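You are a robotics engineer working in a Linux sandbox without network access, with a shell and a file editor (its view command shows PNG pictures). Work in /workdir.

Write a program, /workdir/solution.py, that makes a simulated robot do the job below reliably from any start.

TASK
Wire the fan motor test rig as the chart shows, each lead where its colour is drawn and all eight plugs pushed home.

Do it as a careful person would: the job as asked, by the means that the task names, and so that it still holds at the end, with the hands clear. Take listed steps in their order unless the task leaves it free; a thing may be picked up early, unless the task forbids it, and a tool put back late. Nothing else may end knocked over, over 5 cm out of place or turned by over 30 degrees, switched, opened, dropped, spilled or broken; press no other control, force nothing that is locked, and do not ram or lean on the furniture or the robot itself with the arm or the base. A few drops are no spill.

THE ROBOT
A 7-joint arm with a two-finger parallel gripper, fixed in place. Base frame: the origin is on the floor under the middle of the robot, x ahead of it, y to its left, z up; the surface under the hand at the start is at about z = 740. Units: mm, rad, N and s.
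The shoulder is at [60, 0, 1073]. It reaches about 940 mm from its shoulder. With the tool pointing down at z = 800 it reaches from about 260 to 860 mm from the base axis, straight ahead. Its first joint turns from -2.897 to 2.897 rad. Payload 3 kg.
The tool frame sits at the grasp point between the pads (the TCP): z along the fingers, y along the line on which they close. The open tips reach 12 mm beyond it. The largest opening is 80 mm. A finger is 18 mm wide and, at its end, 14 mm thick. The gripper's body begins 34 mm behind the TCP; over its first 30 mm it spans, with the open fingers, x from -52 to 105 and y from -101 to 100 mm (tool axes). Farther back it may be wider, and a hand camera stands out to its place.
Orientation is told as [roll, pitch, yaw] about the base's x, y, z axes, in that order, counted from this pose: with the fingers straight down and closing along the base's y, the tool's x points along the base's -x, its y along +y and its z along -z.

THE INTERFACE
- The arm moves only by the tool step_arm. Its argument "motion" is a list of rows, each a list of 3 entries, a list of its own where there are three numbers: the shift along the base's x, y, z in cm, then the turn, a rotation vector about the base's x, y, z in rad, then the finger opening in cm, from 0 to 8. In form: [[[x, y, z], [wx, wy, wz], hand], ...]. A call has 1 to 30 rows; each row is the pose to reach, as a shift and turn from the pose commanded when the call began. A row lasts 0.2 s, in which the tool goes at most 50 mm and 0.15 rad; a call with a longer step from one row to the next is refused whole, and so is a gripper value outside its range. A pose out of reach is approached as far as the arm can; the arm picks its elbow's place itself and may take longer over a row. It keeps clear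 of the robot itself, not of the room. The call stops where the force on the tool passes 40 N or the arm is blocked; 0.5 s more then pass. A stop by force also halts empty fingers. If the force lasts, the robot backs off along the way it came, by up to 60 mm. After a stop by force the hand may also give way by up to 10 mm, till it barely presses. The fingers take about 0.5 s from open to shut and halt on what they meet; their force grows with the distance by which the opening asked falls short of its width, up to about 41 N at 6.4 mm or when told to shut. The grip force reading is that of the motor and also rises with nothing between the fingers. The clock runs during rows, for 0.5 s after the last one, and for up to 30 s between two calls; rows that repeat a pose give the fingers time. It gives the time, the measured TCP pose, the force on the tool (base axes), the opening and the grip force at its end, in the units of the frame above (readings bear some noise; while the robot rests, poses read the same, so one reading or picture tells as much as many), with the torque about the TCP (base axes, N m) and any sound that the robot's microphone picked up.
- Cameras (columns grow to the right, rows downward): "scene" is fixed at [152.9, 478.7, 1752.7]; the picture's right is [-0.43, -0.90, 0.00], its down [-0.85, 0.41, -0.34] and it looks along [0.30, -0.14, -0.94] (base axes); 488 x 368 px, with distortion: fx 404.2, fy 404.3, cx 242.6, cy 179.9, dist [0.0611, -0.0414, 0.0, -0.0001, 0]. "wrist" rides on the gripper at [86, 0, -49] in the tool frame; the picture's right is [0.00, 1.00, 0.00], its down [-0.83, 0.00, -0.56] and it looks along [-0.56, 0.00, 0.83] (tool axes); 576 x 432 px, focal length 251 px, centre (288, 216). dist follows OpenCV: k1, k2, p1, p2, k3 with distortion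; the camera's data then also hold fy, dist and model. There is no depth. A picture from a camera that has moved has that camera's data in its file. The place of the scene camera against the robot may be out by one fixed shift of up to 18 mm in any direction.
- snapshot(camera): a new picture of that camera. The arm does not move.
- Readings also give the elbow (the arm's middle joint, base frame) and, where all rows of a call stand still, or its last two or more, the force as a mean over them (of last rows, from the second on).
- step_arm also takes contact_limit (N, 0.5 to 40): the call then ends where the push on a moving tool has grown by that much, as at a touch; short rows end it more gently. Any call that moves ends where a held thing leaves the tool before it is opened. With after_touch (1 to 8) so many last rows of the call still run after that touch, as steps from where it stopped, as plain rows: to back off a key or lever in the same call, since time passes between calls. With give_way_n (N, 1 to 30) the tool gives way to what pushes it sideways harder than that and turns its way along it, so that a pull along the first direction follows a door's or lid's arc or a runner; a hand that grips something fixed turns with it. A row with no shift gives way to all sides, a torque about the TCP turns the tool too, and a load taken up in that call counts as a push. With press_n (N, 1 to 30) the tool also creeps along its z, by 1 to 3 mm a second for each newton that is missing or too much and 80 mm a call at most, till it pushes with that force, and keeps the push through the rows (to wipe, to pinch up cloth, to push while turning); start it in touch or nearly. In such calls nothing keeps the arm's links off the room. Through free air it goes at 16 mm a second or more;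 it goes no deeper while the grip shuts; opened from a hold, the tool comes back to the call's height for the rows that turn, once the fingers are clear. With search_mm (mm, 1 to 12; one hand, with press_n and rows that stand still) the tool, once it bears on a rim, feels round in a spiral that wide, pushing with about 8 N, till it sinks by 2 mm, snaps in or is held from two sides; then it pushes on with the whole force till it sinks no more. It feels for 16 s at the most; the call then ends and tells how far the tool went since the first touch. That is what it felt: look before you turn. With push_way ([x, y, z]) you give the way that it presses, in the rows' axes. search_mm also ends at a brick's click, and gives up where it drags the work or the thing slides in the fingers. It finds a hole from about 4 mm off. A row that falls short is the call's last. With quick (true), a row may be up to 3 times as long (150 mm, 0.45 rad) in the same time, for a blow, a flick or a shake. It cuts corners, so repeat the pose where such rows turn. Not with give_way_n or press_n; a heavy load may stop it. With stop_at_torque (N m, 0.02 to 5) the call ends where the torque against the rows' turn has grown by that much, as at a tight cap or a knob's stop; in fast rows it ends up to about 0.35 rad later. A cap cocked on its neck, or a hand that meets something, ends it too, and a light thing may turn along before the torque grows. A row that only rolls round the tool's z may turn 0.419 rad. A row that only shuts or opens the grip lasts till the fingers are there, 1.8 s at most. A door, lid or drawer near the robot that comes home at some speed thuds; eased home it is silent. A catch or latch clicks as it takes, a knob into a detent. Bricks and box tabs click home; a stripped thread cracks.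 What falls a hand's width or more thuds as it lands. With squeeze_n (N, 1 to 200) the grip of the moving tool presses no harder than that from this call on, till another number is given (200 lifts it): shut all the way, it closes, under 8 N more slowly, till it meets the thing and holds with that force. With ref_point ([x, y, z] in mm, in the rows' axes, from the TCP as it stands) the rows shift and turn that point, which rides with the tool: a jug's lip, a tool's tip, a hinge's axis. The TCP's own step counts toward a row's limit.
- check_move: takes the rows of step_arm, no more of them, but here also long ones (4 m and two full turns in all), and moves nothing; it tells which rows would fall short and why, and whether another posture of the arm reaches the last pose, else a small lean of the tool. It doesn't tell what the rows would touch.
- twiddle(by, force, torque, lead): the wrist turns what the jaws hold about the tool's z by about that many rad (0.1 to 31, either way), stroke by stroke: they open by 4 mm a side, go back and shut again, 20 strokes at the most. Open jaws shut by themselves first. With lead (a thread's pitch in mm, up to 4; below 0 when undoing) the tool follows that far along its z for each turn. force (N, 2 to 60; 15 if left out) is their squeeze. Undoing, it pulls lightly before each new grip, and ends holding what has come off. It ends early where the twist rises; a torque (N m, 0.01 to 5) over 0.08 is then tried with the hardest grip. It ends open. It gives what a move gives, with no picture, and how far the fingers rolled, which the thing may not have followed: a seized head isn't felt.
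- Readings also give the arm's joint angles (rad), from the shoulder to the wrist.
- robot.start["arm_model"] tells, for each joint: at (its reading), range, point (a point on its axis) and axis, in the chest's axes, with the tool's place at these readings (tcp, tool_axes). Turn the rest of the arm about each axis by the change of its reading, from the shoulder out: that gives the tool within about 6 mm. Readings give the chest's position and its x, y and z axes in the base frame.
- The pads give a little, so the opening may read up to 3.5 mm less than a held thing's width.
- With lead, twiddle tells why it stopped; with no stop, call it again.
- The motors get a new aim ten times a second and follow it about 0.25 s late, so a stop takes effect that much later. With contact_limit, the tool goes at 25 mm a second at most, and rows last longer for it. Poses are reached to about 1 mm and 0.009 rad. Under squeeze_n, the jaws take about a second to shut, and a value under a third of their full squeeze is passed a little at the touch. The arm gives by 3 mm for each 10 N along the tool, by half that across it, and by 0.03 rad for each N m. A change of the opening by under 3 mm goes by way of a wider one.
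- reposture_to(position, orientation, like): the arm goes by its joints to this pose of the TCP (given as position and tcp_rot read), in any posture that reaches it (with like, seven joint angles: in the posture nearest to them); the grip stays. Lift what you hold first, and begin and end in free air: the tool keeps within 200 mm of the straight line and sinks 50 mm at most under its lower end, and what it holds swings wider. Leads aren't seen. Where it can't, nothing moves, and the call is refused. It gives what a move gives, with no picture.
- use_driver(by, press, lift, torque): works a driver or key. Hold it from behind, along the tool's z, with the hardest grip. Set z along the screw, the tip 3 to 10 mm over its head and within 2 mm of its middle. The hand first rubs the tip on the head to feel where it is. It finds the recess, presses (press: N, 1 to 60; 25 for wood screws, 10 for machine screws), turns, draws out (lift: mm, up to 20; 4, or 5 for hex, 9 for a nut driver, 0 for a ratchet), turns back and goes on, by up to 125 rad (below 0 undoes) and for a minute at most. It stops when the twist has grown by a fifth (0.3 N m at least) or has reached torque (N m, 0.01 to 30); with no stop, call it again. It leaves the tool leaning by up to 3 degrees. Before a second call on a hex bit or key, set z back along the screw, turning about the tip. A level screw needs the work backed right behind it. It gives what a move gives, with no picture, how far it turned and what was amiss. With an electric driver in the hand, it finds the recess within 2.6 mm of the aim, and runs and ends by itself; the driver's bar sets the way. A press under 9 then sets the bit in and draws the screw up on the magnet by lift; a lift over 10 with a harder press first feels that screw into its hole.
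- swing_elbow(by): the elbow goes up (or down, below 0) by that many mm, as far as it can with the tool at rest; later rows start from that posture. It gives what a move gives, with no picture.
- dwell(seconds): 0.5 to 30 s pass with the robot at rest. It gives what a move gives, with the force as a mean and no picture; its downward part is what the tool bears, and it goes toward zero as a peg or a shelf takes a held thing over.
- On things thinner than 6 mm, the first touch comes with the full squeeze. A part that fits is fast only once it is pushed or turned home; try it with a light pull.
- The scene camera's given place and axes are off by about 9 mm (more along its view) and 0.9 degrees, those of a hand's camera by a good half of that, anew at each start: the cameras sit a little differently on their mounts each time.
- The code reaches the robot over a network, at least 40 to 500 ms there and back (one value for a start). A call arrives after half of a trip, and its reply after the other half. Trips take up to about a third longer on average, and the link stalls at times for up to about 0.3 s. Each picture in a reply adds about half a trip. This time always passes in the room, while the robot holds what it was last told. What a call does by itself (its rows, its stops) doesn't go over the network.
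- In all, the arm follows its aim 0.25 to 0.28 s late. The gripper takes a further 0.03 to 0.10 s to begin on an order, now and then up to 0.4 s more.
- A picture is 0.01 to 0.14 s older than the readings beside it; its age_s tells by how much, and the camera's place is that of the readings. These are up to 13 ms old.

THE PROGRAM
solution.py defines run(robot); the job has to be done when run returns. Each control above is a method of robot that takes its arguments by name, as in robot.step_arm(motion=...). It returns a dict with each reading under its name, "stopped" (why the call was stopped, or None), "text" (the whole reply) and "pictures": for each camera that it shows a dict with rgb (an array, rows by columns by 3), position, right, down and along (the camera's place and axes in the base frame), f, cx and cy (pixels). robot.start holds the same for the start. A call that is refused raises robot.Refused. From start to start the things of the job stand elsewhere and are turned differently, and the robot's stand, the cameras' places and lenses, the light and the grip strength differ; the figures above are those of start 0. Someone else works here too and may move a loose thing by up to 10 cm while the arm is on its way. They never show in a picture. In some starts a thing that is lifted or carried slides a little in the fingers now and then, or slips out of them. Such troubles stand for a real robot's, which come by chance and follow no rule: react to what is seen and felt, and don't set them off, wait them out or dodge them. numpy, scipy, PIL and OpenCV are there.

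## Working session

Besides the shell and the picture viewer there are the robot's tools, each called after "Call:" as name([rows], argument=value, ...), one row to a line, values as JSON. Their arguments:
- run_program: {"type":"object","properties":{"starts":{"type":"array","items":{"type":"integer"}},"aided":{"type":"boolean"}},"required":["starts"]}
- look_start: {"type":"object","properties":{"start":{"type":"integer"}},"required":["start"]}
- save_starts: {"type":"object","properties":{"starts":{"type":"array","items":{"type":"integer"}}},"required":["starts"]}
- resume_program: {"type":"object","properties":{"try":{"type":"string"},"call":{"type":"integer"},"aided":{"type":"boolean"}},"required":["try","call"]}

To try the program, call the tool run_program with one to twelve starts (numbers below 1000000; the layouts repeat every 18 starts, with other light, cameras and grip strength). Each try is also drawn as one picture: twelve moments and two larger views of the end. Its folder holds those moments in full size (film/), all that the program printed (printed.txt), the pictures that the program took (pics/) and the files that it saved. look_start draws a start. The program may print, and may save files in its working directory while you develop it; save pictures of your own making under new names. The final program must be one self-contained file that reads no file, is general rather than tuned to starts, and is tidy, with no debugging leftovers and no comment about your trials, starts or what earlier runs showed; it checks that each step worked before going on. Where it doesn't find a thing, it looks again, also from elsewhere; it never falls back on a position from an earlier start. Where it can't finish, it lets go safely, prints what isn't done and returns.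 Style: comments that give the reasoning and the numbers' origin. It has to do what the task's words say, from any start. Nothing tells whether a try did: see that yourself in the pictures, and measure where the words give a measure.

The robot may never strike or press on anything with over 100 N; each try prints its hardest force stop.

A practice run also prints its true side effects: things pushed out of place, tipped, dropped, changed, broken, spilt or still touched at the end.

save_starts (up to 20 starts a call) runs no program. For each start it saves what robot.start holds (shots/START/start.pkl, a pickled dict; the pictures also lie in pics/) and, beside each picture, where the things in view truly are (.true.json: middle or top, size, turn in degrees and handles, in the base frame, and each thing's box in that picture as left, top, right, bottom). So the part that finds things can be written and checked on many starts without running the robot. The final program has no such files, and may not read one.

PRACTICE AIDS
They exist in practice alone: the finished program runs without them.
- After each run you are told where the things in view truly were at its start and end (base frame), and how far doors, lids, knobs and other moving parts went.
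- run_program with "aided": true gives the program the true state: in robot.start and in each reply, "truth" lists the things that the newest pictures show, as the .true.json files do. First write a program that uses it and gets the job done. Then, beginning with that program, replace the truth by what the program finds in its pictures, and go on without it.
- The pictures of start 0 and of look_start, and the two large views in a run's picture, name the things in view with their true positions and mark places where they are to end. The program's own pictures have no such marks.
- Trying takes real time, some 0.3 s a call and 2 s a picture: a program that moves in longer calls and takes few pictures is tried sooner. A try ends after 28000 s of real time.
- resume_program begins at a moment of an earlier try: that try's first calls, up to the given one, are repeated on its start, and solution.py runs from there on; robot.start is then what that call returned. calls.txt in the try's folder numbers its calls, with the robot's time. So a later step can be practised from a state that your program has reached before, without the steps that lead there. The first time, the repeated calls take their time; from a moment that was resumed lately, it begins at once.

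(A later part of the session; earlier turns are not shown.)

View /workdir/v/a.png

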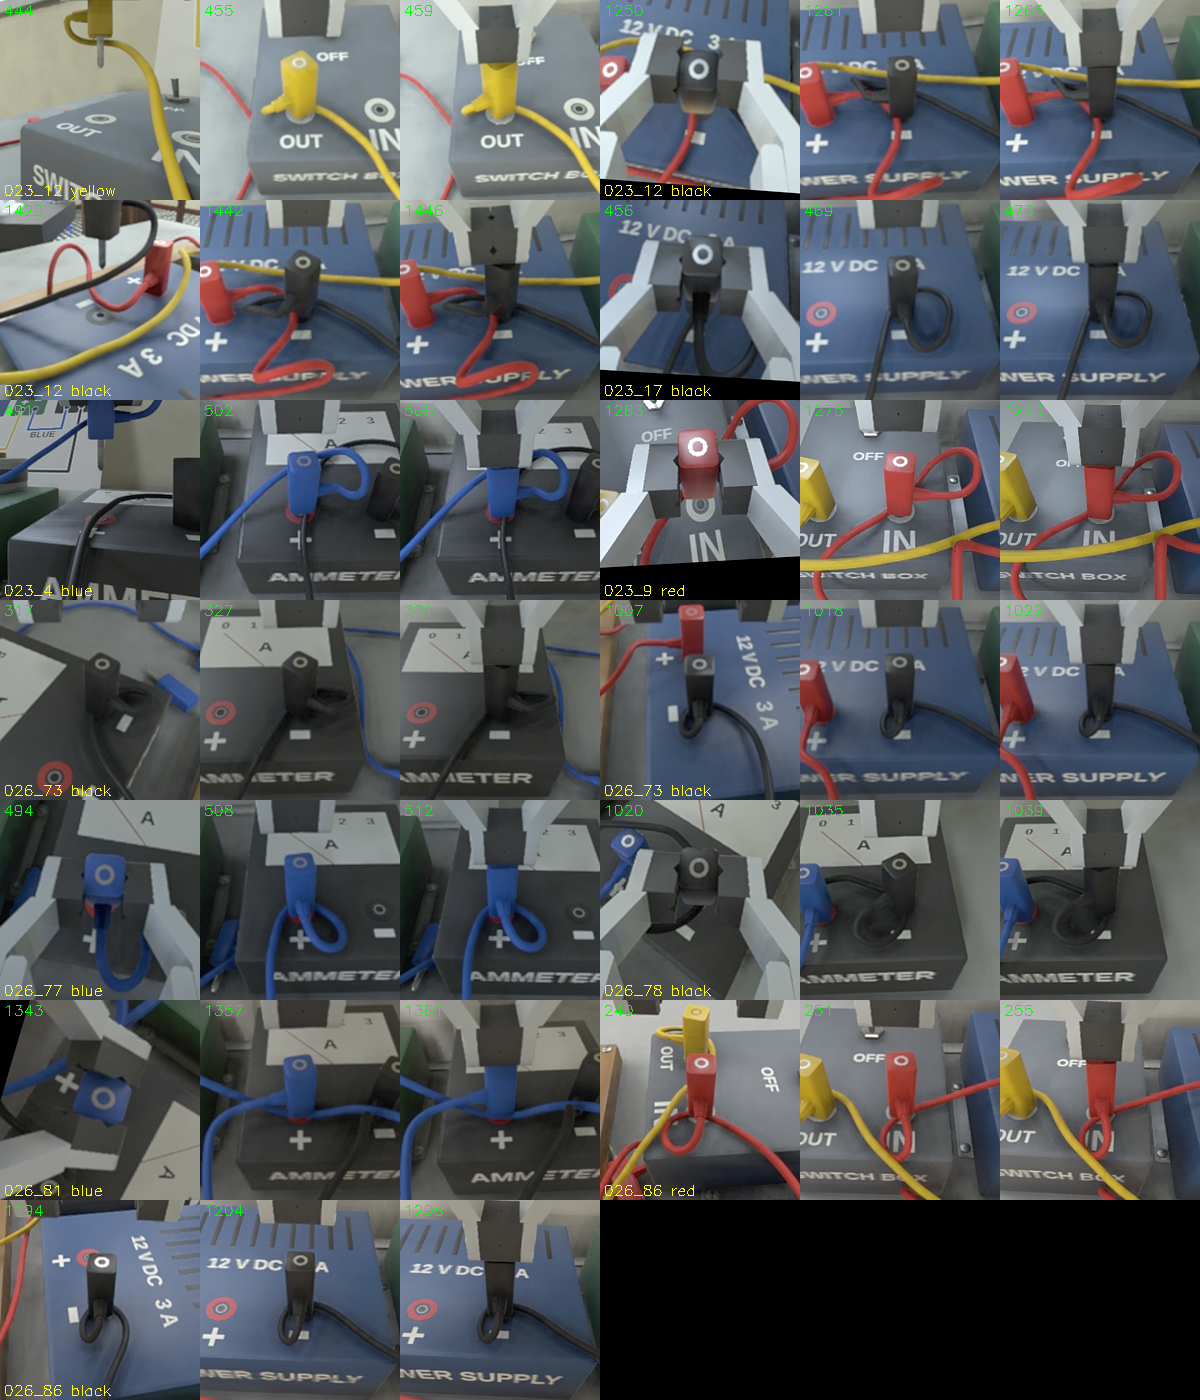

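```bash
cd /workdir; nproc; python lh.py 026 84 | cut -c1-200; echo; python lh.py 026 80 | cut -c1-170
```

```text
2
84 45 F black c4.3 at[-96 -115 31] h-1 t0 g81(hid15); w2.7; dn[-205 -232 30]
84 99 F blue c3.7 at[-56 -301 53] h120 t0 g102(hid0); w3.2; dn[-138 -44 30]
84 147 F yel c4.2 at[-41 36 69] h129 t0 g135(hid0); w3.1; dn[-168 164 30]
84 202 C blue c3.0 at[-170 -47 9] h84 t35 a55 q0.7 s1.7 sock5; w18.3; seat h48 c0.9; P15 z82.0 snap [1 0 -18]; TWIST F! left 42; H0.1; IN
84 269 C black c2.2 at[-177 -215 7] h46 t29 a-60 q0.5 s2.2 sock3; w13.3; seat h126 c1.2; P15 z82.1 snap [0 0 -6]; unw; w13.4; torque [0.5 -0.7 0.1]; TWIST T left 0; TWIST F! left 0; H-0.2; IN
84 356! C yel c4.7 at[-148 32 7] h84 t21 a-68 q0.6 s1.7 sock4; w13.0; X[0,5,-3]; carry_to FAILED 6; insert F!; X[0,5,-1]; carry_to FAILED 12; dn[-189 -157 125] laid F! [-192 -159] h43
84 421 F red c5.1 at[-58 344 4] h91 t0 g234(hid0); w3.5; dn[-170 324 30]
84 461 L red c5.4 at[-150 232 7] h27 t0 a90 q0.7 s1.7; X[1,0,2]; w13.1; laid T [-160 346] h29
84 506 C red c2.1 at[-169 180 7] h57 t21 a-68 q0.6 s2.0 sock2; w13.3; seat h167 c1.8; P15 z82.6 snap [-1 -1 -17]; w13.4; torque [-0.5 -1 0.1]; TWIST T left 0; TWIST F! left 0; H0.2; IN
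84 582! C red c1.7 at[-185 122 7] h-39 t13 a-76 q0.6 s1.4 sock1; w13.5; seat h167 c1.6; P15 z64.2 [-4 -7 -33]; P28 z63.2; P15 z63.4 [-3 4 0]; P28 z63.3; P15 z64.0 [-2 6 0]; P28 z63.8; insert F!; carry
84 661! C red c2.1 at[-201 200 13] h100 t38 a30 q0.7 s0.5 sock1; w13.5; seat h-30 c1.1; P15 z67.1 [-4 -7 -33]; P28 z67.1; P15 z66.8 [-2 0 -6]; P28 z66.8; P15 z66.9 [0 1 0]; P28 z66.8; insert F!; X[0,0
84 736 C red c-0.7 at[-190 288 34] h164 t4 a0 q0.6 s2.9 sock1; w13.6; seat h30 c0.8; P15 z79.1 snap [0 -2 -17]; TWIST F! left -30; H-0.1; IN
84 798 L black c7.3 at[-207 -33 7] h64 t0 a90 q0.5 s1.3; w13.5; laid T [-171 312] h89
84 859! C yel c1.7 at[-188 -135 8] h-112 t39 a55 q0.7 s1.2 sock4; w13.3; seat h6 c1.0; P15 z89.2 [-5 -1 -10]; P28 z69.4; P15 z66.7 [-2 -2 -8]; P28 z66.6; insert F!; dn[-16 -53 113] laid F! [-82 -63] h
84 929 F yel c7.2 at[-31 -41 71] h7 t0 g51(hid0); w2.3; dn[-209 -146 30]
84 979! C yel c1.8 at[-173 -146 16] h-26 t17 a-45 q0.6 s0.9 sock4; w2.9
84 1029! C yel c2.7 at[-180 -170 11] h-38 t10 a-68 q0.7 s1.0 sock4; w13.2; seat h-174 c1.8; P15 z94.5 [-2 -6 -4]; P28 z86.1; P15 z74.5 [2 5 -10]; P28 z72.7; P15 z76.1 [1 3 2]; P28 z75.3; insert F!; dn
84 1105! C yel c3.2 at[-173 44 9] h61 t26 a-68 q0.6 s1.9 sock0; w13.3; held F! w 13.3 [-8 2 -1] dt0 > [-8 2 -1] dt0 
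84 1153 F black c6.1 at[-156 152 28] h100 t0 g63(hid0); w3.1; dn[-165 -173 30]
84 1208! F blue c6.2 at[-86 32 40] h-8 t0 g193(hid0); w3.5; X[-1,4,-1]; dn[-151 -253 142] CAUGHT 1.0 185; ASIDE (np.float64(1.0),); CAUGHT 1.0 313; ASIDE (np.float64(1.0),); CAUGHT 1.0 347; ASIDE (np.
84 1270! F blue c5.4 at[-164 -70 84] h7 t0 g141(hid0); w2.8; X[0,3,0]; dn[-188 -271 129]
84 1319 F blue c4.3 at[-145 -208 32] h85 t0 g69(hid0); w2.9; dn[-194 -328 30]
84 1361 C black c3.3 at[-144 -72 7] h-60 t13 a-76 q0.5 s0.5 sock7; w13.4; seat h-156 c0.6; P15 z86.7 [-1 0 -12]; P28 z76.8 snap; unw; TWIST F! left -23; H0.3; IN
84 1437! C blue c4.4 at[-147 -259 9] h-99 t19 a-76 q0.6 s1.7 sock6; w13.5; seat h-168 c1.7; P15 z67.9 [-2 -12 -32]; P28 z66.6; P15 z65.3 [-2 5 -3]; P28 z64.4; P15 z65.2 [-4 -2 -4]; P28 z64.1; insert F
84 1521! C yel c3.3 at[-64 -99 37] h-45 t29 a-76 q0.5 s1.4 sock4; w0.0
84 1564 L yel c9.6 at[-174 -227 10] h-58 t3 a90 q0.6 s1.5; w18.4; laid T [-197 -289] h-119
84 1615! C yel c4.6 at[-62 -108 32] h-36 t25 a-68 q0.5 s1.5 sock4; w2.5
84 1658! L yel c13.5 at[-64 -111 39] h139 t24 a135 q0.5 s0.3; w3.7

80 45 C yel c-0.6 at[-64 -83 40] h6 t16 a-15 q0.6 s2.5 sock4; w13.6; seat h150 c0.9; X[2,-1,1]; P15 z81.0 snap [1 0 -6]; unw; TWIST F! left 29; H0.1; IN
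80 113 C blue c0.1 at[-61 -236 40] h0 t6 a0 q0.6 s2.8 sock5; w13.5; seat h0 c0.0; P15 z86.7 [-1 -2 -12]; P28 z81.3 snap; TWIST F! left 0; H0.0; IN
80 174 F red c3.6 at[-12 360 19] h-55 t0 g110(hid0); w2.8; dn[-200 226 30]
80 216! C red c3.5 at[-149 183 7] h142 t13 a-76 q0.7 s1.8 sock2; w13.2; short [-32.2 102.5 131.7] wanted [-5.4 102.5 128.1] [-0.3 0.7 0.9 2.3 2.9 0.8 -0.4]; carry_to FAIL
80 277 C red c2.2 at[-185 86 7] h94 t29 a-60 q0.7 s2.1 sock2; w12.9; seat h126 c1.0; P15 z83.5 snap [-2 0 -17]; unw; w13.4; torque [-0.1 -0.2 -0.2]; TWIST T left 0; TWIST
80 356 F black c4.0 at[-104 -226 28] h10 t0 g149(hid15); w2.6; dn[-179 -144 30]
80 410 F blue c3.5 at[-98 -335 21] h-86 t0 g57(hid0); w2.5; dn[-207 -290 30] CAUGHT 1.0 174; ASIDE (np.float64(1.0),); CAUGHT 1.0 175; X[-1,0,2]; ASIDE (np.float64(1.0),)
80 477 F blue c3.8 at[-154 -296 22] h67 t0 g57(hid0); w2.4; dn[-207 -270 30] X[1,0,0]
80 533 F black c6.1 at[-208 -51 4] h-12 t0 g304(hid15); w2.5; dn[-170 -94 30] CAUGHT 1.0 289; ASIDE (np.float64(1.0),); edges 0 38
80 593 F blue c4.5 at[-174 -283 22] h-118 t0 g55(hid0); w3.0; dn[-206 -227 30]
80 647 F black c5.9 at[-124 54 31] h32 t0 g45(hid0); w3.0; dn[-175 293 30]
80 701 C black c2.3 at[-179 312 7] h143 t34 a55 q0.5 s1.3 sock3; w13.3; seat h12 c1.2; P15 z83.2 snap [0 0 -6]; TWIST F! left -12; H0.4; IN
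80 775 C black c2.1 at[-226 129 7] h-23 t13 a-76 q0.6 s2.0 sock7; w13.3; seat h-185 c1.4; P15 z83.6 snap [0 1 -6]; unw; w13.2; torque [-1.1 1.1 0.2]; TWIST T left 0; TWIS
80 876! F red c5.4 at[-76 133 26] h0 t0 g195(hid0); w2.7; X[4,0,-2]; dn[-132 266 149] CAUGHT -1.0 434; ASIDE (np.float64(-1.0),)
80 975 L red c7.3 at[-96 -135 32] h145 t7 a-100 q0.7 s1.7; X[0,1,3]; w12.9; laid T [-194 128] h89
80 1032 L red c5.2 at[-149 170 7] h30 t0 a90 q0.7 s1.8; w13.4; laid T [-184 199] h-15
80 1093 C red c1.7 at[-195 205 7] h0 t35 a55 q0.7 s1.5 sock1; w13.2; seat h30 c1.5; P15 z84.3 snap [0 0 -6]; w13.2; torque [-0.1 -1.1 0.3]; TWIST T left 0; TWIST F! left 
80 1173 C red c3.4 at[-136 7 9] h-68 t14 a-76 q0.7 s1.7 sock2; w13.3; seat h-168 c1.9; X[1,2,0]; P15 z80.9 snap [0 -1 -7]; unw; w15.4; torque [-1.3 -2.1 0.1]; TWIST T lef
80 1252 pull_out yel c6.3 at[0 -53 69] h-29 t14 a15 q1.0 s0.0; w13.3; pop; edges 0 49; laid T [-196 -128] h-104
80 1306 C blue c3.2 at[-171 -242 7] h121 t13 a-76 q0.6 s1.9 sock6; w13.3; seat h-180 c2.2; SWEEP; P15 z85.5 [-1 -1 -11]; P28 z80.9 snap; unw; w13.3; torque [-0.6 0.7 0.1]
80 1411 F yel c3.1 at[-271 -123 4] h123 t0 g59(hid33); w2.7; dn[-152 -198 30]
80 1463! C yel c2.9 at[-167 -193 9] h-100 t15 a-76 q0.7 s1.5 sock4; w18.5; SLIP; the commanded pose is F [-0.5,0.4,0.8] w 0.1; held F! w 0.1 [-1 27 -4] dt1 > [-1 27 -4] d
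80 1510 C yel c3.4 at[-170 -195 9] h82 t34 a55 q0.6 s1.5 sock4; w18.3; seat h6 c0.8; P15 z83.3 snap [0 0 -6]; TWIST F! left -6; H-0.0; IN
80 1574 L yel c6.4 at[-182 -55 16] h-88 t13 a-145 q0.7 s2.3; w13.5; TAUT; X[2,-1,1]; X[-1,-1,2]; laid T [-191 160] h0
80 1638 L yel c6.8 at[-224 158 15] h21 t15 a-145 q0.7 s2.6; w13.4; TAUT; X[3,0,0]; X[-2,0,2]; laid T [-196 123] h0
80 1699 L yel c7.8 at[-218 129 15] h21 t17 a-145 q0.7 s2.7; w13.7; TAUT; X[3,0,0]; X[-1,-1,3]; laid T [-201 178] h0
80 1759 L yel c8.7 at[-204 184 16] h9 t14 a-145 q0.7 s2.3; w13.4; TAUT; X[3,0,0]; X[1,-1,2]; laid T [-187 99] h0
80 1820 L yel c9.5 at[-207 110 15] h2 t17 a-145 q0.6 s2.6; w13.5; TAUT; X[2,0,0]; laid T [-165 158] h-14
80 1880 L yel c9.0 at[-172 179 16] h-28 t16 a-145 q0.6 s2.3; w13.6; TAUT; X[2,-1,-1]; laid T [-171 161] h-30
80 1940 C yel c3.4 at[-140 190 9] h-67 t17 a-76 q0.7 s1.9 sock0; w13.2; seat h162 c2.0; P15 z87.9 [-1 -1 -13]; P28 z83.1 snap; TWIST F! left 108; H0.0; IN
```

```bash
cd /workdir && python lh.py 026 78 | cut -c1-170; echo; python lh.py 026 81 | cut -c1-170; echo;  python lh.py 026 73 | cut -c1-170
```

```text
78 45 C blue c-0.9 at[-65 -246 39] h0 t1 a0 q0.7 s2.7 sock5; w13.9; seat h0 c0.2; P15 z77.0 snap [0 0 -15]; TWIST F! left 0; H-0.5; IN
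78 104 F black c3.9 at[-119 -43 31] h-12 t0 g43(hid15); w3.1; dn[-197 -98 30]
78 158 C red c0.7 at[-46 88 35] h-6 t6 a0 q0.7 s2.6 sock2; w18.1; seat h-6 c0.0; P15 z77.1 snap [0 -1 -17]; TWIST F! left 6; H-0.4; IN
78 221 F yel c4.2 at[-108 176 48] h170 t0 g80(hid0); w3.1; dn[-224 232 30]
78 276 F black c4.2 at[-152 -101 10] h-4 t0 g60(hid15); w2.9; dn[-206 32 30]
78 330 F yel c4.4 at[-123 79 18] h3 t0 g70(hid0); w3.0; dn[-224 -63 30]
78 382 C black c1.2 at[-170 44 12] h155 t11 a-60 q0.5 s1.4 sock3; w13.6; seat h162 c0.6; P15 z83.1 snap [-2 -1 -17]; w13.7; torque [0.6 0.9 0.4]; TWIST T left 0; TWIST F!
78 469 C yel c2.7 at[-167 176 7] h142 t14 a-76 q0.7 s1.6 sock4; w13.8; seat h-174 c2.7; P15 z82.0 snap [0 0 -7]; w13.6; torque [1.4 -0.6 0.5]; TWIST T left -42; w13.8; to
78 575 F red c6.0 at[-92 145 28] h1 t0 g171(hid0); w3.3; dn[-170 178 30]
78 619! C red c2.8 at[-121 209 20] h69 t11 a45 q0.6 s0.7 sock1; w13.5; seat h54 c0.5; P15 z92.7 [-2 -5 -4]; P28 z85.7; P15 z70.3 [1 -7 -19]; P28 z68.4; P15 z68.9 [-3 -4 0
78 691 C yel c2.8 at[-191 -42 8] h-44 t15 a-76 q0.7 s2.0 sock0; w13.5; seat h132 c1.4; P15 z80.6 snap [0 0 -6]; unw; w13.5; torque [1 -0.5 -0.2]; TWIST T left 0; TWIST F!
78 777 F blue c3.6 at[-82 -280 34] h69 t0 g55(hid0); w2.8; dn[-188 -232 30]
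78 819! C red c4.2 at[-144 233 12] h148 t48 a55 q0.6 s1.5 sock1; w13.1; SLIP; the commanded pose is thud F [-0.6,-0.8,0.1; carry_to FAILED 3; insert F!; dn[-120 199 175] 
78 870 F black c5.6 at[-96 -83 25] h-14 t0 g118(hid15); w3.2; dn[-199 -82 30] CAUGHT 1.0 136; ASIDE (np.float64(1.0),)
78 930 C blue c2.6 at[-188 -275 9] h95 t21 a-68 q0.7 s1.7 sock6; w18.2; seat h-174 c2.0; X[0,1,2]; P15 z82.6 snap [1 2 -18]; w13.5; torque [0.1 -0.8 -0.1]; TWIST T left 0
78 1004! C black c2.1 at[-208 -86 7] h52 t21 a-68 q0.5 s1.2 sock7; w13.2; seat h-150 c1.5; P15 z84.4 [1 2 -4]; P28 z81.5; X[-4,0,2]; unw; TWIST F! left 60; H3.0; insert F

81 45 C blue c-0.6 at[-64 -261 39] h137 t0 a0 q0.6 s2.6 sock6; w13.5; seat h30 c0.6; P15 z69.4 snap [0 0 -6]; TWIST F! left -30; H0.1; IN
81 117 C yel c0.4 at[-60 162 37] h159 t12 a0 q0.6 s2.5 sock0; w13.8; seat h30 c0.8; P15 z84.4 snap [-2 -2 -18]; TWIST F! left -30; H0.1; IN
81 188 F red c3.5 at[-51 384 29] h45 t0 g62(hid0); w2.6; dn[-212 274 30]
81 226 F black c3.6 at[-92 -160 28] h12 t0 g68(hid15); w3.0; dn[-201 -137 30]
81 280 F red c4.5 at[-87 301 28] h187 t0 g36(hid0); w2.8; dn[-207 -15 30]
81 333 F yel c4.4 at[-96 27 25] h0 t0 g68(hid0); w2.8; dn[-217 55 30]
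81 385 C black c2.1 at[-145 -120 15] h53 t14 a55 q0.6 s0.5 sock3; w18.6; seat h30 c0.7; P15 z84.8 [0 1 -6]; P28 z79.2 snap; TWIST F! left -30; H0.1; IN
81 459 F black c3.8 at[-92 98 26] h13 t0 g77(hid15); w2.6; dn[-206 -179 30]
81 515 L black c6.5 at[-164 -158 18] h-12 t6 a-145 q0.4 s1.6; w13.6; TAUT; X[0,2,0]; laid T [-168 -175] h60
81 576 C red c3.8 at[-90 -13 29] h93 t14 a-76 q0.7 s1.7 sock2; w13.4; seat h180 c1.6; P15 z88.0 snap [-1 0 -6]; w13.2; torque [1.3 -1 0.1]; TWIST T left 0; TWIST F! left 
81 660 C red c3.2 at[-178 166 7] h114 t13 a-76 q0.7 s1.9 sock1; w13.4; seat h174 c0.9; P15 z85.6 snap [0 0 -6]; TWIST F! left -84; H0.0; IN
81 780 F yel c6.1 at[-197 64 5] h95 t0 g134(hid0); w3.2; dn[-197 176 30]
81 835 L yel c8.1 at[-135 101 7] h0 t0 a90 q0.6 s1.5; w13.6; laid T [-198 349] h119
81 892 C yel c2.3 at[-185 323 10] h91 t37 a45 q0.7 s0.6 sock4; w13.5; seat h30 c2.3; P15 z86.7 [2 4 -3]; P28 z82.2 snap; unw; TWIST F! left -120; H0.3; IN
81 972 C black c2.2 at[-168 -116 9] h49 t20 a-68 q0.5 s0.8 sock7; w13.5; seat h-174 c1.2; P15 z72.6 snap [-4 -4 -18]; X[0,1,-2]; unw; TWIST F! left -6; H-0.0; IN
81 1045! pull_out blue c6.2 at[0 -203 69] h30 t0 a0 q1.0 s0.0; w13.4; pop; X[1,0,-3]; X[2,0,-3]; X[3,6,-4]; carry_to FAILED 12; dn[-131 -145 167] X[-1,-1,4]; laid F! [-13
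81 1100 C blue c2.5 at[-150 -159 11] h158 t19 a55 q0.6 s1.6 sock6; w13.4; seat h12 c1.9; X[2,1,1]; P15 z83.7 snap [0 0 -6]; w13.2; torque [-1.2 1.9 0.1]; TWIST T left 0; 
81 1179 pull_out blue c6.8 at[0 -203 69] h0 t14 a15 q1.0 s0.0; w13.5; pop; laid T [-200 -228] h-119
81 1234 C blue c1.1 at[-252 -56 7] h71 t34 a55 q0.7 s1.8 sock5; X[-1,-1,2]; w18.0; seat h17 c1.9; P15 z98.5 [5 2 0]; X[0,-1,2]; P15 z98.0 [5 2 0]; P15 z92.6 [4 4 -6]; P28
81 1327! C blue c0.3 at[-275 -162 15] h-36 t15 a-60 q0.7 s1.6 sock6; w13.3; seat h-168 c1.4; P15 z84.8 [1 0 -4]; P28 z83.4; TWIST F! left 78; H2.5; insert F!

73 45! C yel c-1.0 at[-85 44 40] h0 t1 a0 q0.6 s2.8 sock0; w13.7; seat h0 c0.0; X[0,0,2]; insert F!; laid T [-191 137] h-75
73 108 C yel c1.1 at[-192 151 27] h-42 t34 a0 q0.6 s2.6 sock0; w13.8; seat h-29 c0.1; P15 z82.0 [1 1 -13]; P28 z77.5 snap; TWIST F! left 29; H-0.2; IN
73 178 F red c3.4 at[-246 232 8] h171 t0 g57(hid0); w2.2; dn[-192 -23 30]
73 231 F black c3.9 at[-84 -154 31] h-9 t0 g82(hid24); w1.8; dn[-205 -221 30]
73 285! C black c2.3 at[-163 -235 9] h75 t20 a-76 q0.6 s0.8 sock7; w18.1; seat h-150 c2.1; P15 z89.5 [-1 -1 -10]; P28 z83.2 snap; w18.9; torque [0.3 0 0]; TWIST T left 0;
73 372 C black c-0.8 at[0 -249 71] h-90 t0 a0 q1.0 s1.0 sock7; w18.5; pop; seat h-90 c0.0; SWEEP; P15 z80.9 snap [0 0 -16]; TWIST F! left 0; H-0.1; IN
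73 460 F yel c3.6 at[19 323 36] h132 t24 g62(hid0); w2.5; dn[-150 173 30]
73 514 L red c5.8 at[-158 12 7] h19 t0 a90 q0.7 s1.9; w13.3; laid T [-162 341] h14
73 571! C red c2.1 at[-284 136 7] h40 t35 a55 q0.6 s1.4 sock2; w13.2; seat h35 c2.5; P15 z66.6 [3 -10 -35]; P28 z66.5; P15 z66.2 [-5 0 0]; P28 z66.4; P15 z66.6 [-3 -4 -9]
73 647 C red c2.0 at[-196 47 7] h23 t13 a-76 q0.5 s1.6 sock2; w13.1; seat h174 c1.9; P15 z79.8 snap [-2 0 -17]; w13.0; torque [1.4 0.9 0.1]; TWIST T left 0; TWIST F! left
73 726 C red c2.2 at[-192 229 9] h126 t34 a55 q0.7 s1.6 sock1; w18.5; seat h54 c2.1; P15 z81.3 snap [-1 1 -18]; unw; w18.6; torque [1 1.1 -0.2]; TWIST T left 0; TWIST F! 
73 807 F yel c4.1 at[-149 160 29] h85 t0 g57(hid0); w2.4; dn[-199 -0 30]
73 861 L yel c6.6 at[-149 25 7] h169 t9 a-100 q0.6 s1.5; w13.3; laid T [-192 28] h90
73 919 F black c4.5 at[-64 -40 25] h25 t0 g148(hid79); w2.2; dn[-170 -150 30]
73 973! C black c1.7 at[-177 -94 7] h-32 t13 a-76 q0.5 s2.2 sock3; w13.3; seat h174 c2.1; P15 z85.4 [-4 -2 -12]; P28 z82.1; X[2,1,0]; w13.2; torque [-0.9 0.7 -0.3]; TWIST
```

```bash
cd /workdir && show(){ awk -v a=$2 -v b=$3 '{n=substr($1,2)+0; if(n>=a&&n<=b)print}' runs/026_start$1/log.txt | cut -c1-170 | grep -v "rough\|unwind\|  -> "; echo; }; show 84 582 612; show 84 661 690; show 84 859 890; show 84 1029 1058; show 84 1437 1470; show 73 571 600; show 78 619 645; show 86 574 602; show 86 1082 1108; show 81 1234 1265
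```

```text
[582 1254s] STEP connect red c1.7 at[-185  122    7] h-39 t13 a-76 q0.64 s1.4 sock1 err[-0.3  1.3 -0. ] dt0
[589 1268s]   take True w 13.5 off [-0.1  0.8 -0.3]
[592 1271s]   held True w 13.7 [-1  0 10] dt19 > [-2  0  6] dt19 
[597 1291s]   seat h167 c1.6
[599 1292s]   held True w 13.2 [-1  0  6] dt-13 > [-1  0  6] dt-13 
[601 1294s]    stop: CONTACT  F [0.7, -0.4, -0.5] w 13.2
[602 1313s]   P15 z64.2 F2  [ -4  -7 -33]
[603 1315s]   P28 z63.2 F1  
[608 1345s]   P15 z63.4 F9  [-3  4  0]
[609 1348s]   P28 z63.3 F25  

[661 1475s] STEP connect red c2.1 at[-201  200   13] h100 t38 a30 q0.77 s0.5 sock1 err[-1.1 -0.2 -0.5] dt0
[669 1493s]   take True w 13.5 off [0.7 0.6 0.5]
[672 1496s]   held True w 13.4 [-2 -1  8] dt18 > [-2 -1  8] dt18 
[676 1510s]   seat h-30 c1.1
[678 1512s]   held True w 13.5 [-1  0 11] dt-18 > [-1  0 11] dt-18 
[680 1514s]    stop: CONTACT  F [-0.3, -0.7, 0.6] w 13.5
[681 1536s]   P15 z67.1 F0  [ -4  -7 -33]
[682 1537s]   P28 z67.1 F0  
[687 1550s]   P15 z66.8 F0  [-2  0 -6]
[688 1553s]   P28 z66.8 F27  

[859 1906s] STEP connect yellow c1.7 at[-188 -135    8] h-112 t39 a55 q0.70 s1.2 sock4 err[-1.6  0.5  2.6] dt4
[866 1920s]   take True w 13.3 off [0.5 0.5 0.7]
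[869 1924s]   held True w 13.3 [ 1  2 -2] dt4 > [ 1  2 -2] dt4 
[873 1943s]   seat h6 c1.0
[875 1944s]   held True w 13.3 [1 6 1] dt-10 > [1 6 1] dt-10 
[877 1946s]    stop: CONTACT  F [0.8, -0.2, 0.7] w 13.3
[878 1967s]   P15 z89.2 F8  [ -5  -1 -10]
[879 1969s]   P28 z69.4 F25  
[884 1995s]   P15 z66.7 F4  [-2 -2 -8]
[885 1998s]   P28 z66.6 F27  
[887 2004s]   insert False
[887 2004s]   set_down [-16.5 -53.8 113.4] w 3.0

[1029 2286s] STEP connect yellow c2.7 at[-180 -170   11] h-38 t10 a-68 q0.73 s1.0 sock4 err[-0.1  1.2  0.4] dt3
[1036 2299s]   take True w 13.2 off [-1.1  0.8  0.4]
[1039 2302s]   held True w 13.1 [-1  0  2] dt-14 > [-1  1 -1] dt-14 
[1043 2322s]   seat h-174 c1.8
[1045 2323s]   held True w 13.1 [1 0 0] dt-14 > [ 0  0 -4] dt-14 
[1047 2325s]    stop: CONTACT  F [-0.4, 0.7, -0.2] w 13.1
[1048 2345s]   P15 z94.5 F7  [-2 -6 -4]
[1049 2348s]   P28 z86.1 F24  
[1054 2365s]   P15 z74.5 F0  [  2   5 -10]
[1055 2368s]   P28 z72.7 F4  

[1437 3221s] STEP connect blue c4.4 at[-147 -259    9] h-99 t19 a-76 q0.69 s1.7 sock6 err[-2.4  1.2  1.2] dt1
[1443 3233s]    stop: CONTACT  F [-0.1, -0.3, 1.2] w 28.0
[1444 3237s]   take True w 13.5 off [-0.6  0.3  2. ]
[1447 3240s]   held True w 13.5 [ 1  1 -3] dt5 > [ 1  1 -3] dt5 
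[1451 3257s]   seat h-168 c1.7
[1453 3259s]   held True w 13.5 [ 1  1 -5] dt-4 > [ 1  1 -5] dt-4 
[1455 3261s]    stop: CONTACT  F [-0.7, -0.6, -0.5] w 13.5
[1456 3284s]   P15 z67.9 F1  [ -2 -12 -32]
[1457 3287s]   P28 z66.6 F28  
[1462 3317s]   P15 z65.3 F7  [-2  5 -3]
[1463 3320s]   P28 z64.4 F28  
[1468 3350s]   P15 z65.2 F7  [-4 -2 -4]
[1469 3352s]   P28 z64.1 F28  

[571 1382s] STEP connect red c2.1 at[-284  136    7] h40 t35 a55 q0.67 s1.4 sock2 err[-1.8  1.3  0. ] dt3
[578 1401s]   take True w 13.2 off [0.8 1.  0.2]
[581 1404s]   held True w 13.2 [-1 -2  0] dt2 > [-1 -2  0] dt2 
[585 1427s]   seat h35 c2.5
[587 1429s]   held True w 13.3 [-1 -1  8] dt-4 > [-1 -1  8] dt-4 
[589 1432s]    stop: CONTACT  F [0.2, -0.1, 1.3] w 13.3
[590 1455s]   P15 z66.6 F-1  [  3 -10 -35]
[591 1458s]   P28 z66.5 F29  
[596 1484s]   P15 z66.2 F2  [-5  0  0]
[597 1486s]   P28 z66.4 F25  

[619 1224s] STEP connect red c2.8 at[-121  209   20] h69 t11 a45 q0.64 s0.7 sock1 err[-0.1 -0.9  0.4] dt0
[626 1240s]   take True w 13.5 off [ 0.3 -1.6  3.2]
[629 1242s]   held True w 13.5 [ 4  0 -5] dt3 > [ 4  0 -5] dt3 
[632 1256s]   seat h54 c0.5
[634 1258s]   held True w 13.5 [ 4 -1 -5] dt-3 > [ 4 -1 -5] dt-3 
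[636 1260s]    stop: CONTACT  F [0.5, -0.3, -0.7] w 13.5
[637 1280s]   P15 z92.7 F9  [-2 -5 -4]
[638 1282s]   P28 z85.7 F27  
[643 1305s]   P15 z70.3 F2  [  1  -7 -19]
[644 1308s]   P28 z68.4 F28  

[574 1144s] STEP connect blue c2.6 at[-172   59   11] h-21 t27 a55 q0.55 s1.6 sock5 err[-0.9  2.   1.1] dt-11
[580 1154s]    stop: CONTACT  F [-1.0, -0.8, 2.0] w 28.5
[581 1157s]   take True w 12.9 off [-0.2 -0.1  2.3]
[584 1160s]   held True w 12.9 [-2 -3  0] dt-11 > [-2 -3  0] dt-11 
[588 1180s]   seat h17 c1.4
[590 1182s]   held True w 12.9 [-3 -3  0] dt-12 > [-3 -3  0] dt-12 
[592 1184s]    stop: CONTACT  F [-1.2, 0.1, 0.3] w 12.8
[593 1204s]   P15 z98.0 F7  [ 3 -5 -4]
[597 1209s]    stop: CONTACT  F [0.0, 0.0, -0.1] w 12.8
[598 1229s]   P15 z94.8 F7  [ 6  1 -4]
[599 1232s]   P28 z85.9 F23  

[1082 2222s] STEP connect yellow c6.2 at[-45   0  30] h175 t13 a-45 q0.61 s1.4 sock4 err[-0.7  1.7  0.7] dt7
[1089 2236s]   take True w 13.5 off [-1.8 -0.   1. ]
[1092 2239s]   held True w 13.5 [ 0 -2  4] dt6 > [ 0 -2  4] dt6 
[1095 2250s]   seat h138 c0.6
[1097 2251s]   held True w 13.4 [ 0 -1  5] dt-6 > [ 0 -1  5] dt-6 
[1099 2253s]    stop: CONTACT  F [-0.2, -0.6, 0.7] w 13.4
[1100 2273s]   P15 z93.6 F7  [ 5 -2 -6]
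[1101 2276s]   P28 z66.8 F25  
[1106 2298s]   P15 z66.9 F2  [-5  2  0]
[1107 2301s]   P28 z66.8 F27  

[1234 2696s] STEP connect blue c1.1 at[-252  -56    7] h71 t34 a55 q0.70 s1.8 sock5 err[ 1.3 -1.6  0. ] dt0
[1241 2710s]    stop: CONTACT  F [-0.7, -1.4, 2.1] w 28.4
[1242 2714s]   take True w 18.0 off [0.8 0.9 0.6]
[1245 2717s]   held True w 18.0 [ 3  2 -5] dt-12 > [ 3  2 -5] dt-12 
[1249 2737s]   seat h17 c1.9
[1251 2738s]   held True w 13.2 [ 1  2 -5] dt-17 > [ 1  2 -5] dt-17 
[1253 2740s]    stop: CONTACT  F [0.2, -0.6, 0.9] w 13.5
[1254 2761s]   P15 z98.5 F8  [5 2 0]
[1258 2767s]    stop: CONTACT  F [-0.4, -0.6, 1.9] w 13.5
[1259 2787s]   P15 z98.0 F6  [5 2 0]
[1263 2793s]    stop: CONTACT  F [0.5, -0.7, 0.2] w 13.5
[1264 2806s]   P15 z92.6 F1  [ 4  4 -6]
[1265 2808s]   P28 z89.1 F27  
```

```bash
cd /workdir && python - <<'E'
import cv2,numpy as np
fs=['0356','0859','1105','1208','1437','1521','1615','1658']
ims=[cv2.resize(cv2.imread(f'runs/026_start84/plan{f}.png'),None,fx=.72,fy=.72,interpolation=cv2.INTER_AREA) for f in fs]
cv2.imwrite('v/a.png',np.vstack([np.hstack(ims[i:i+2]) for i in range(0,8,2)]))
E
python - <<'E'
import cv2,numpy as np,glob
import os; os.chdir('/workdir')
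print(sorted(os.listdir('runs/026_start84/film')))
E
```

```text
['00_0s.png', '01_80s.png', '02_205s.png', '03_337s.png', '04_548s.png', '05_856s.png', '06_1313s.png', '07_1629s.png', '08_2016s.png', '09_2479s.png', '10_3392s.png', '11_3801s.png']
```

View /workdir/v/a.png

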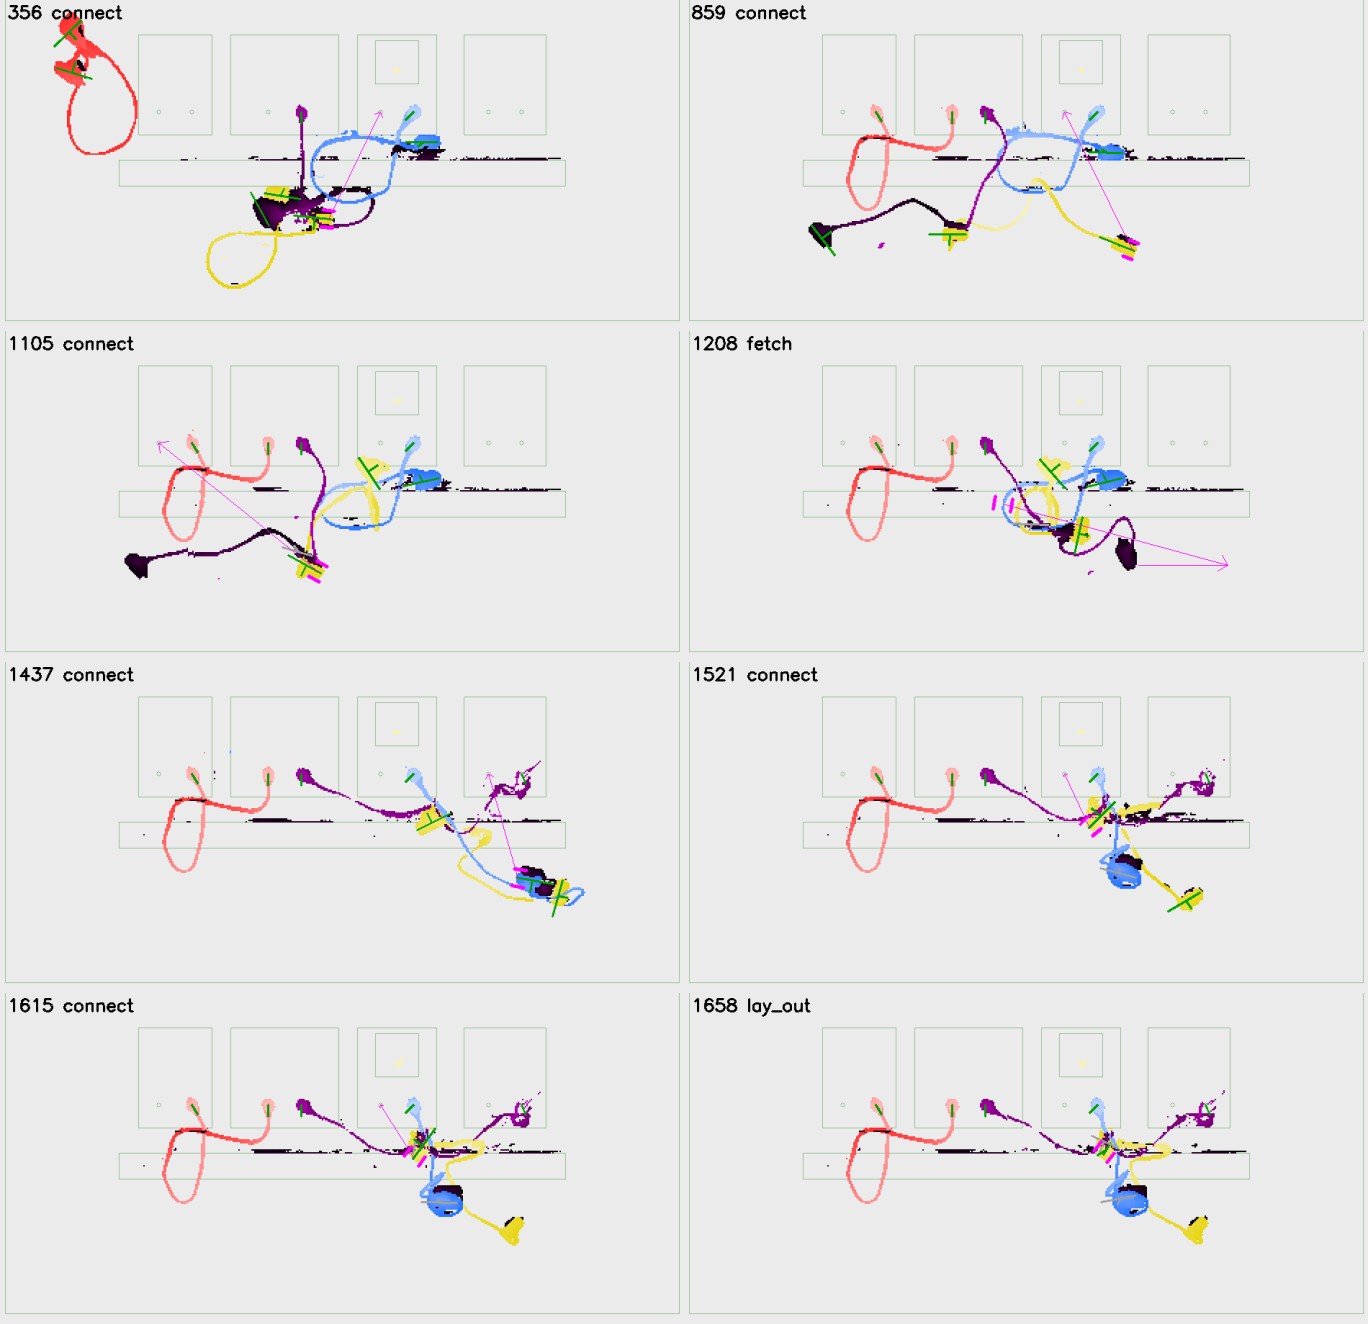

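```bash
cd /workdir && show(){ awk -v a=$2 -v b=$3 '{n=substr($1,2)+0; if(n>=a&&n<=b)print}' runs/026_start$1/log.txt | cut -c1-170 | grep -v "unwind\|  -> "; echo; }; show 80 1560 1665; python t31.py 026_80:1574:-182,-55,16:70:8 026_80:1638:-224,158,15:70:8 026_80:1699:-218,129,15:70:8 026_80:1820:-207,110,15:70:8 026_80:1940:-140,190,9:70:8
```

```text
[1568 3391s] rough lay_out yellow c2.8 at[-182  -55   16] h94 t10 a135 q0.71 s2.2
[1574 3409s] STEP lay_out yellow c6.4 at[-182  -55   16] h-88 t13 a-145 q0.73 s2.3 err[-0.5  0.4  0. ] dt0
[1581 3427s]   take True w 13.5 off [-1.  -0.  -0.4]
[1584 3430s]   held True w 13.5 [-1  1 -1] dt1 > [-1  1 -1] dt1 
[1587 3448s]   TAUT
[1590 3462s]    stop: CONTACT  F [2.4, -1.0, 0.7] w 13.4
[1592 3469s]    stop: CONTACT  F [-1.0, -0.7, 2.5] w 13.4
[1596 3480s]   laid True [-191.  160.] h0
[1632 3530s] rough lay_out yellow c3.3 at[-223  158   16] h21 t15 a-145 q0.70 s2.9
[1638 3553s] STEP lay_out yellow c6.8 at[-224  158   15] h21 t15 a-145 q0.72 s2.6 err[-1.   0.9 -1.3] dt0
[1645 3573s]   take True w 13.4 off [ 1.  -0.7 -0.6]
[1648 3576s]   held True w 13.4 [-2  2  0] dt0 > [-2  2  0] dt0 
[1651 3588s]   TAUT
[1655 3609s]    stop: CONTACT  F [2.9, -0.1, 0.4] w 13.4
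[1657 3616s]    stop: CONTACT  F [-1.9, 0.1, 1.8] w 13.4
[1661 3627s]   laid True [-196.  123.] h0
```

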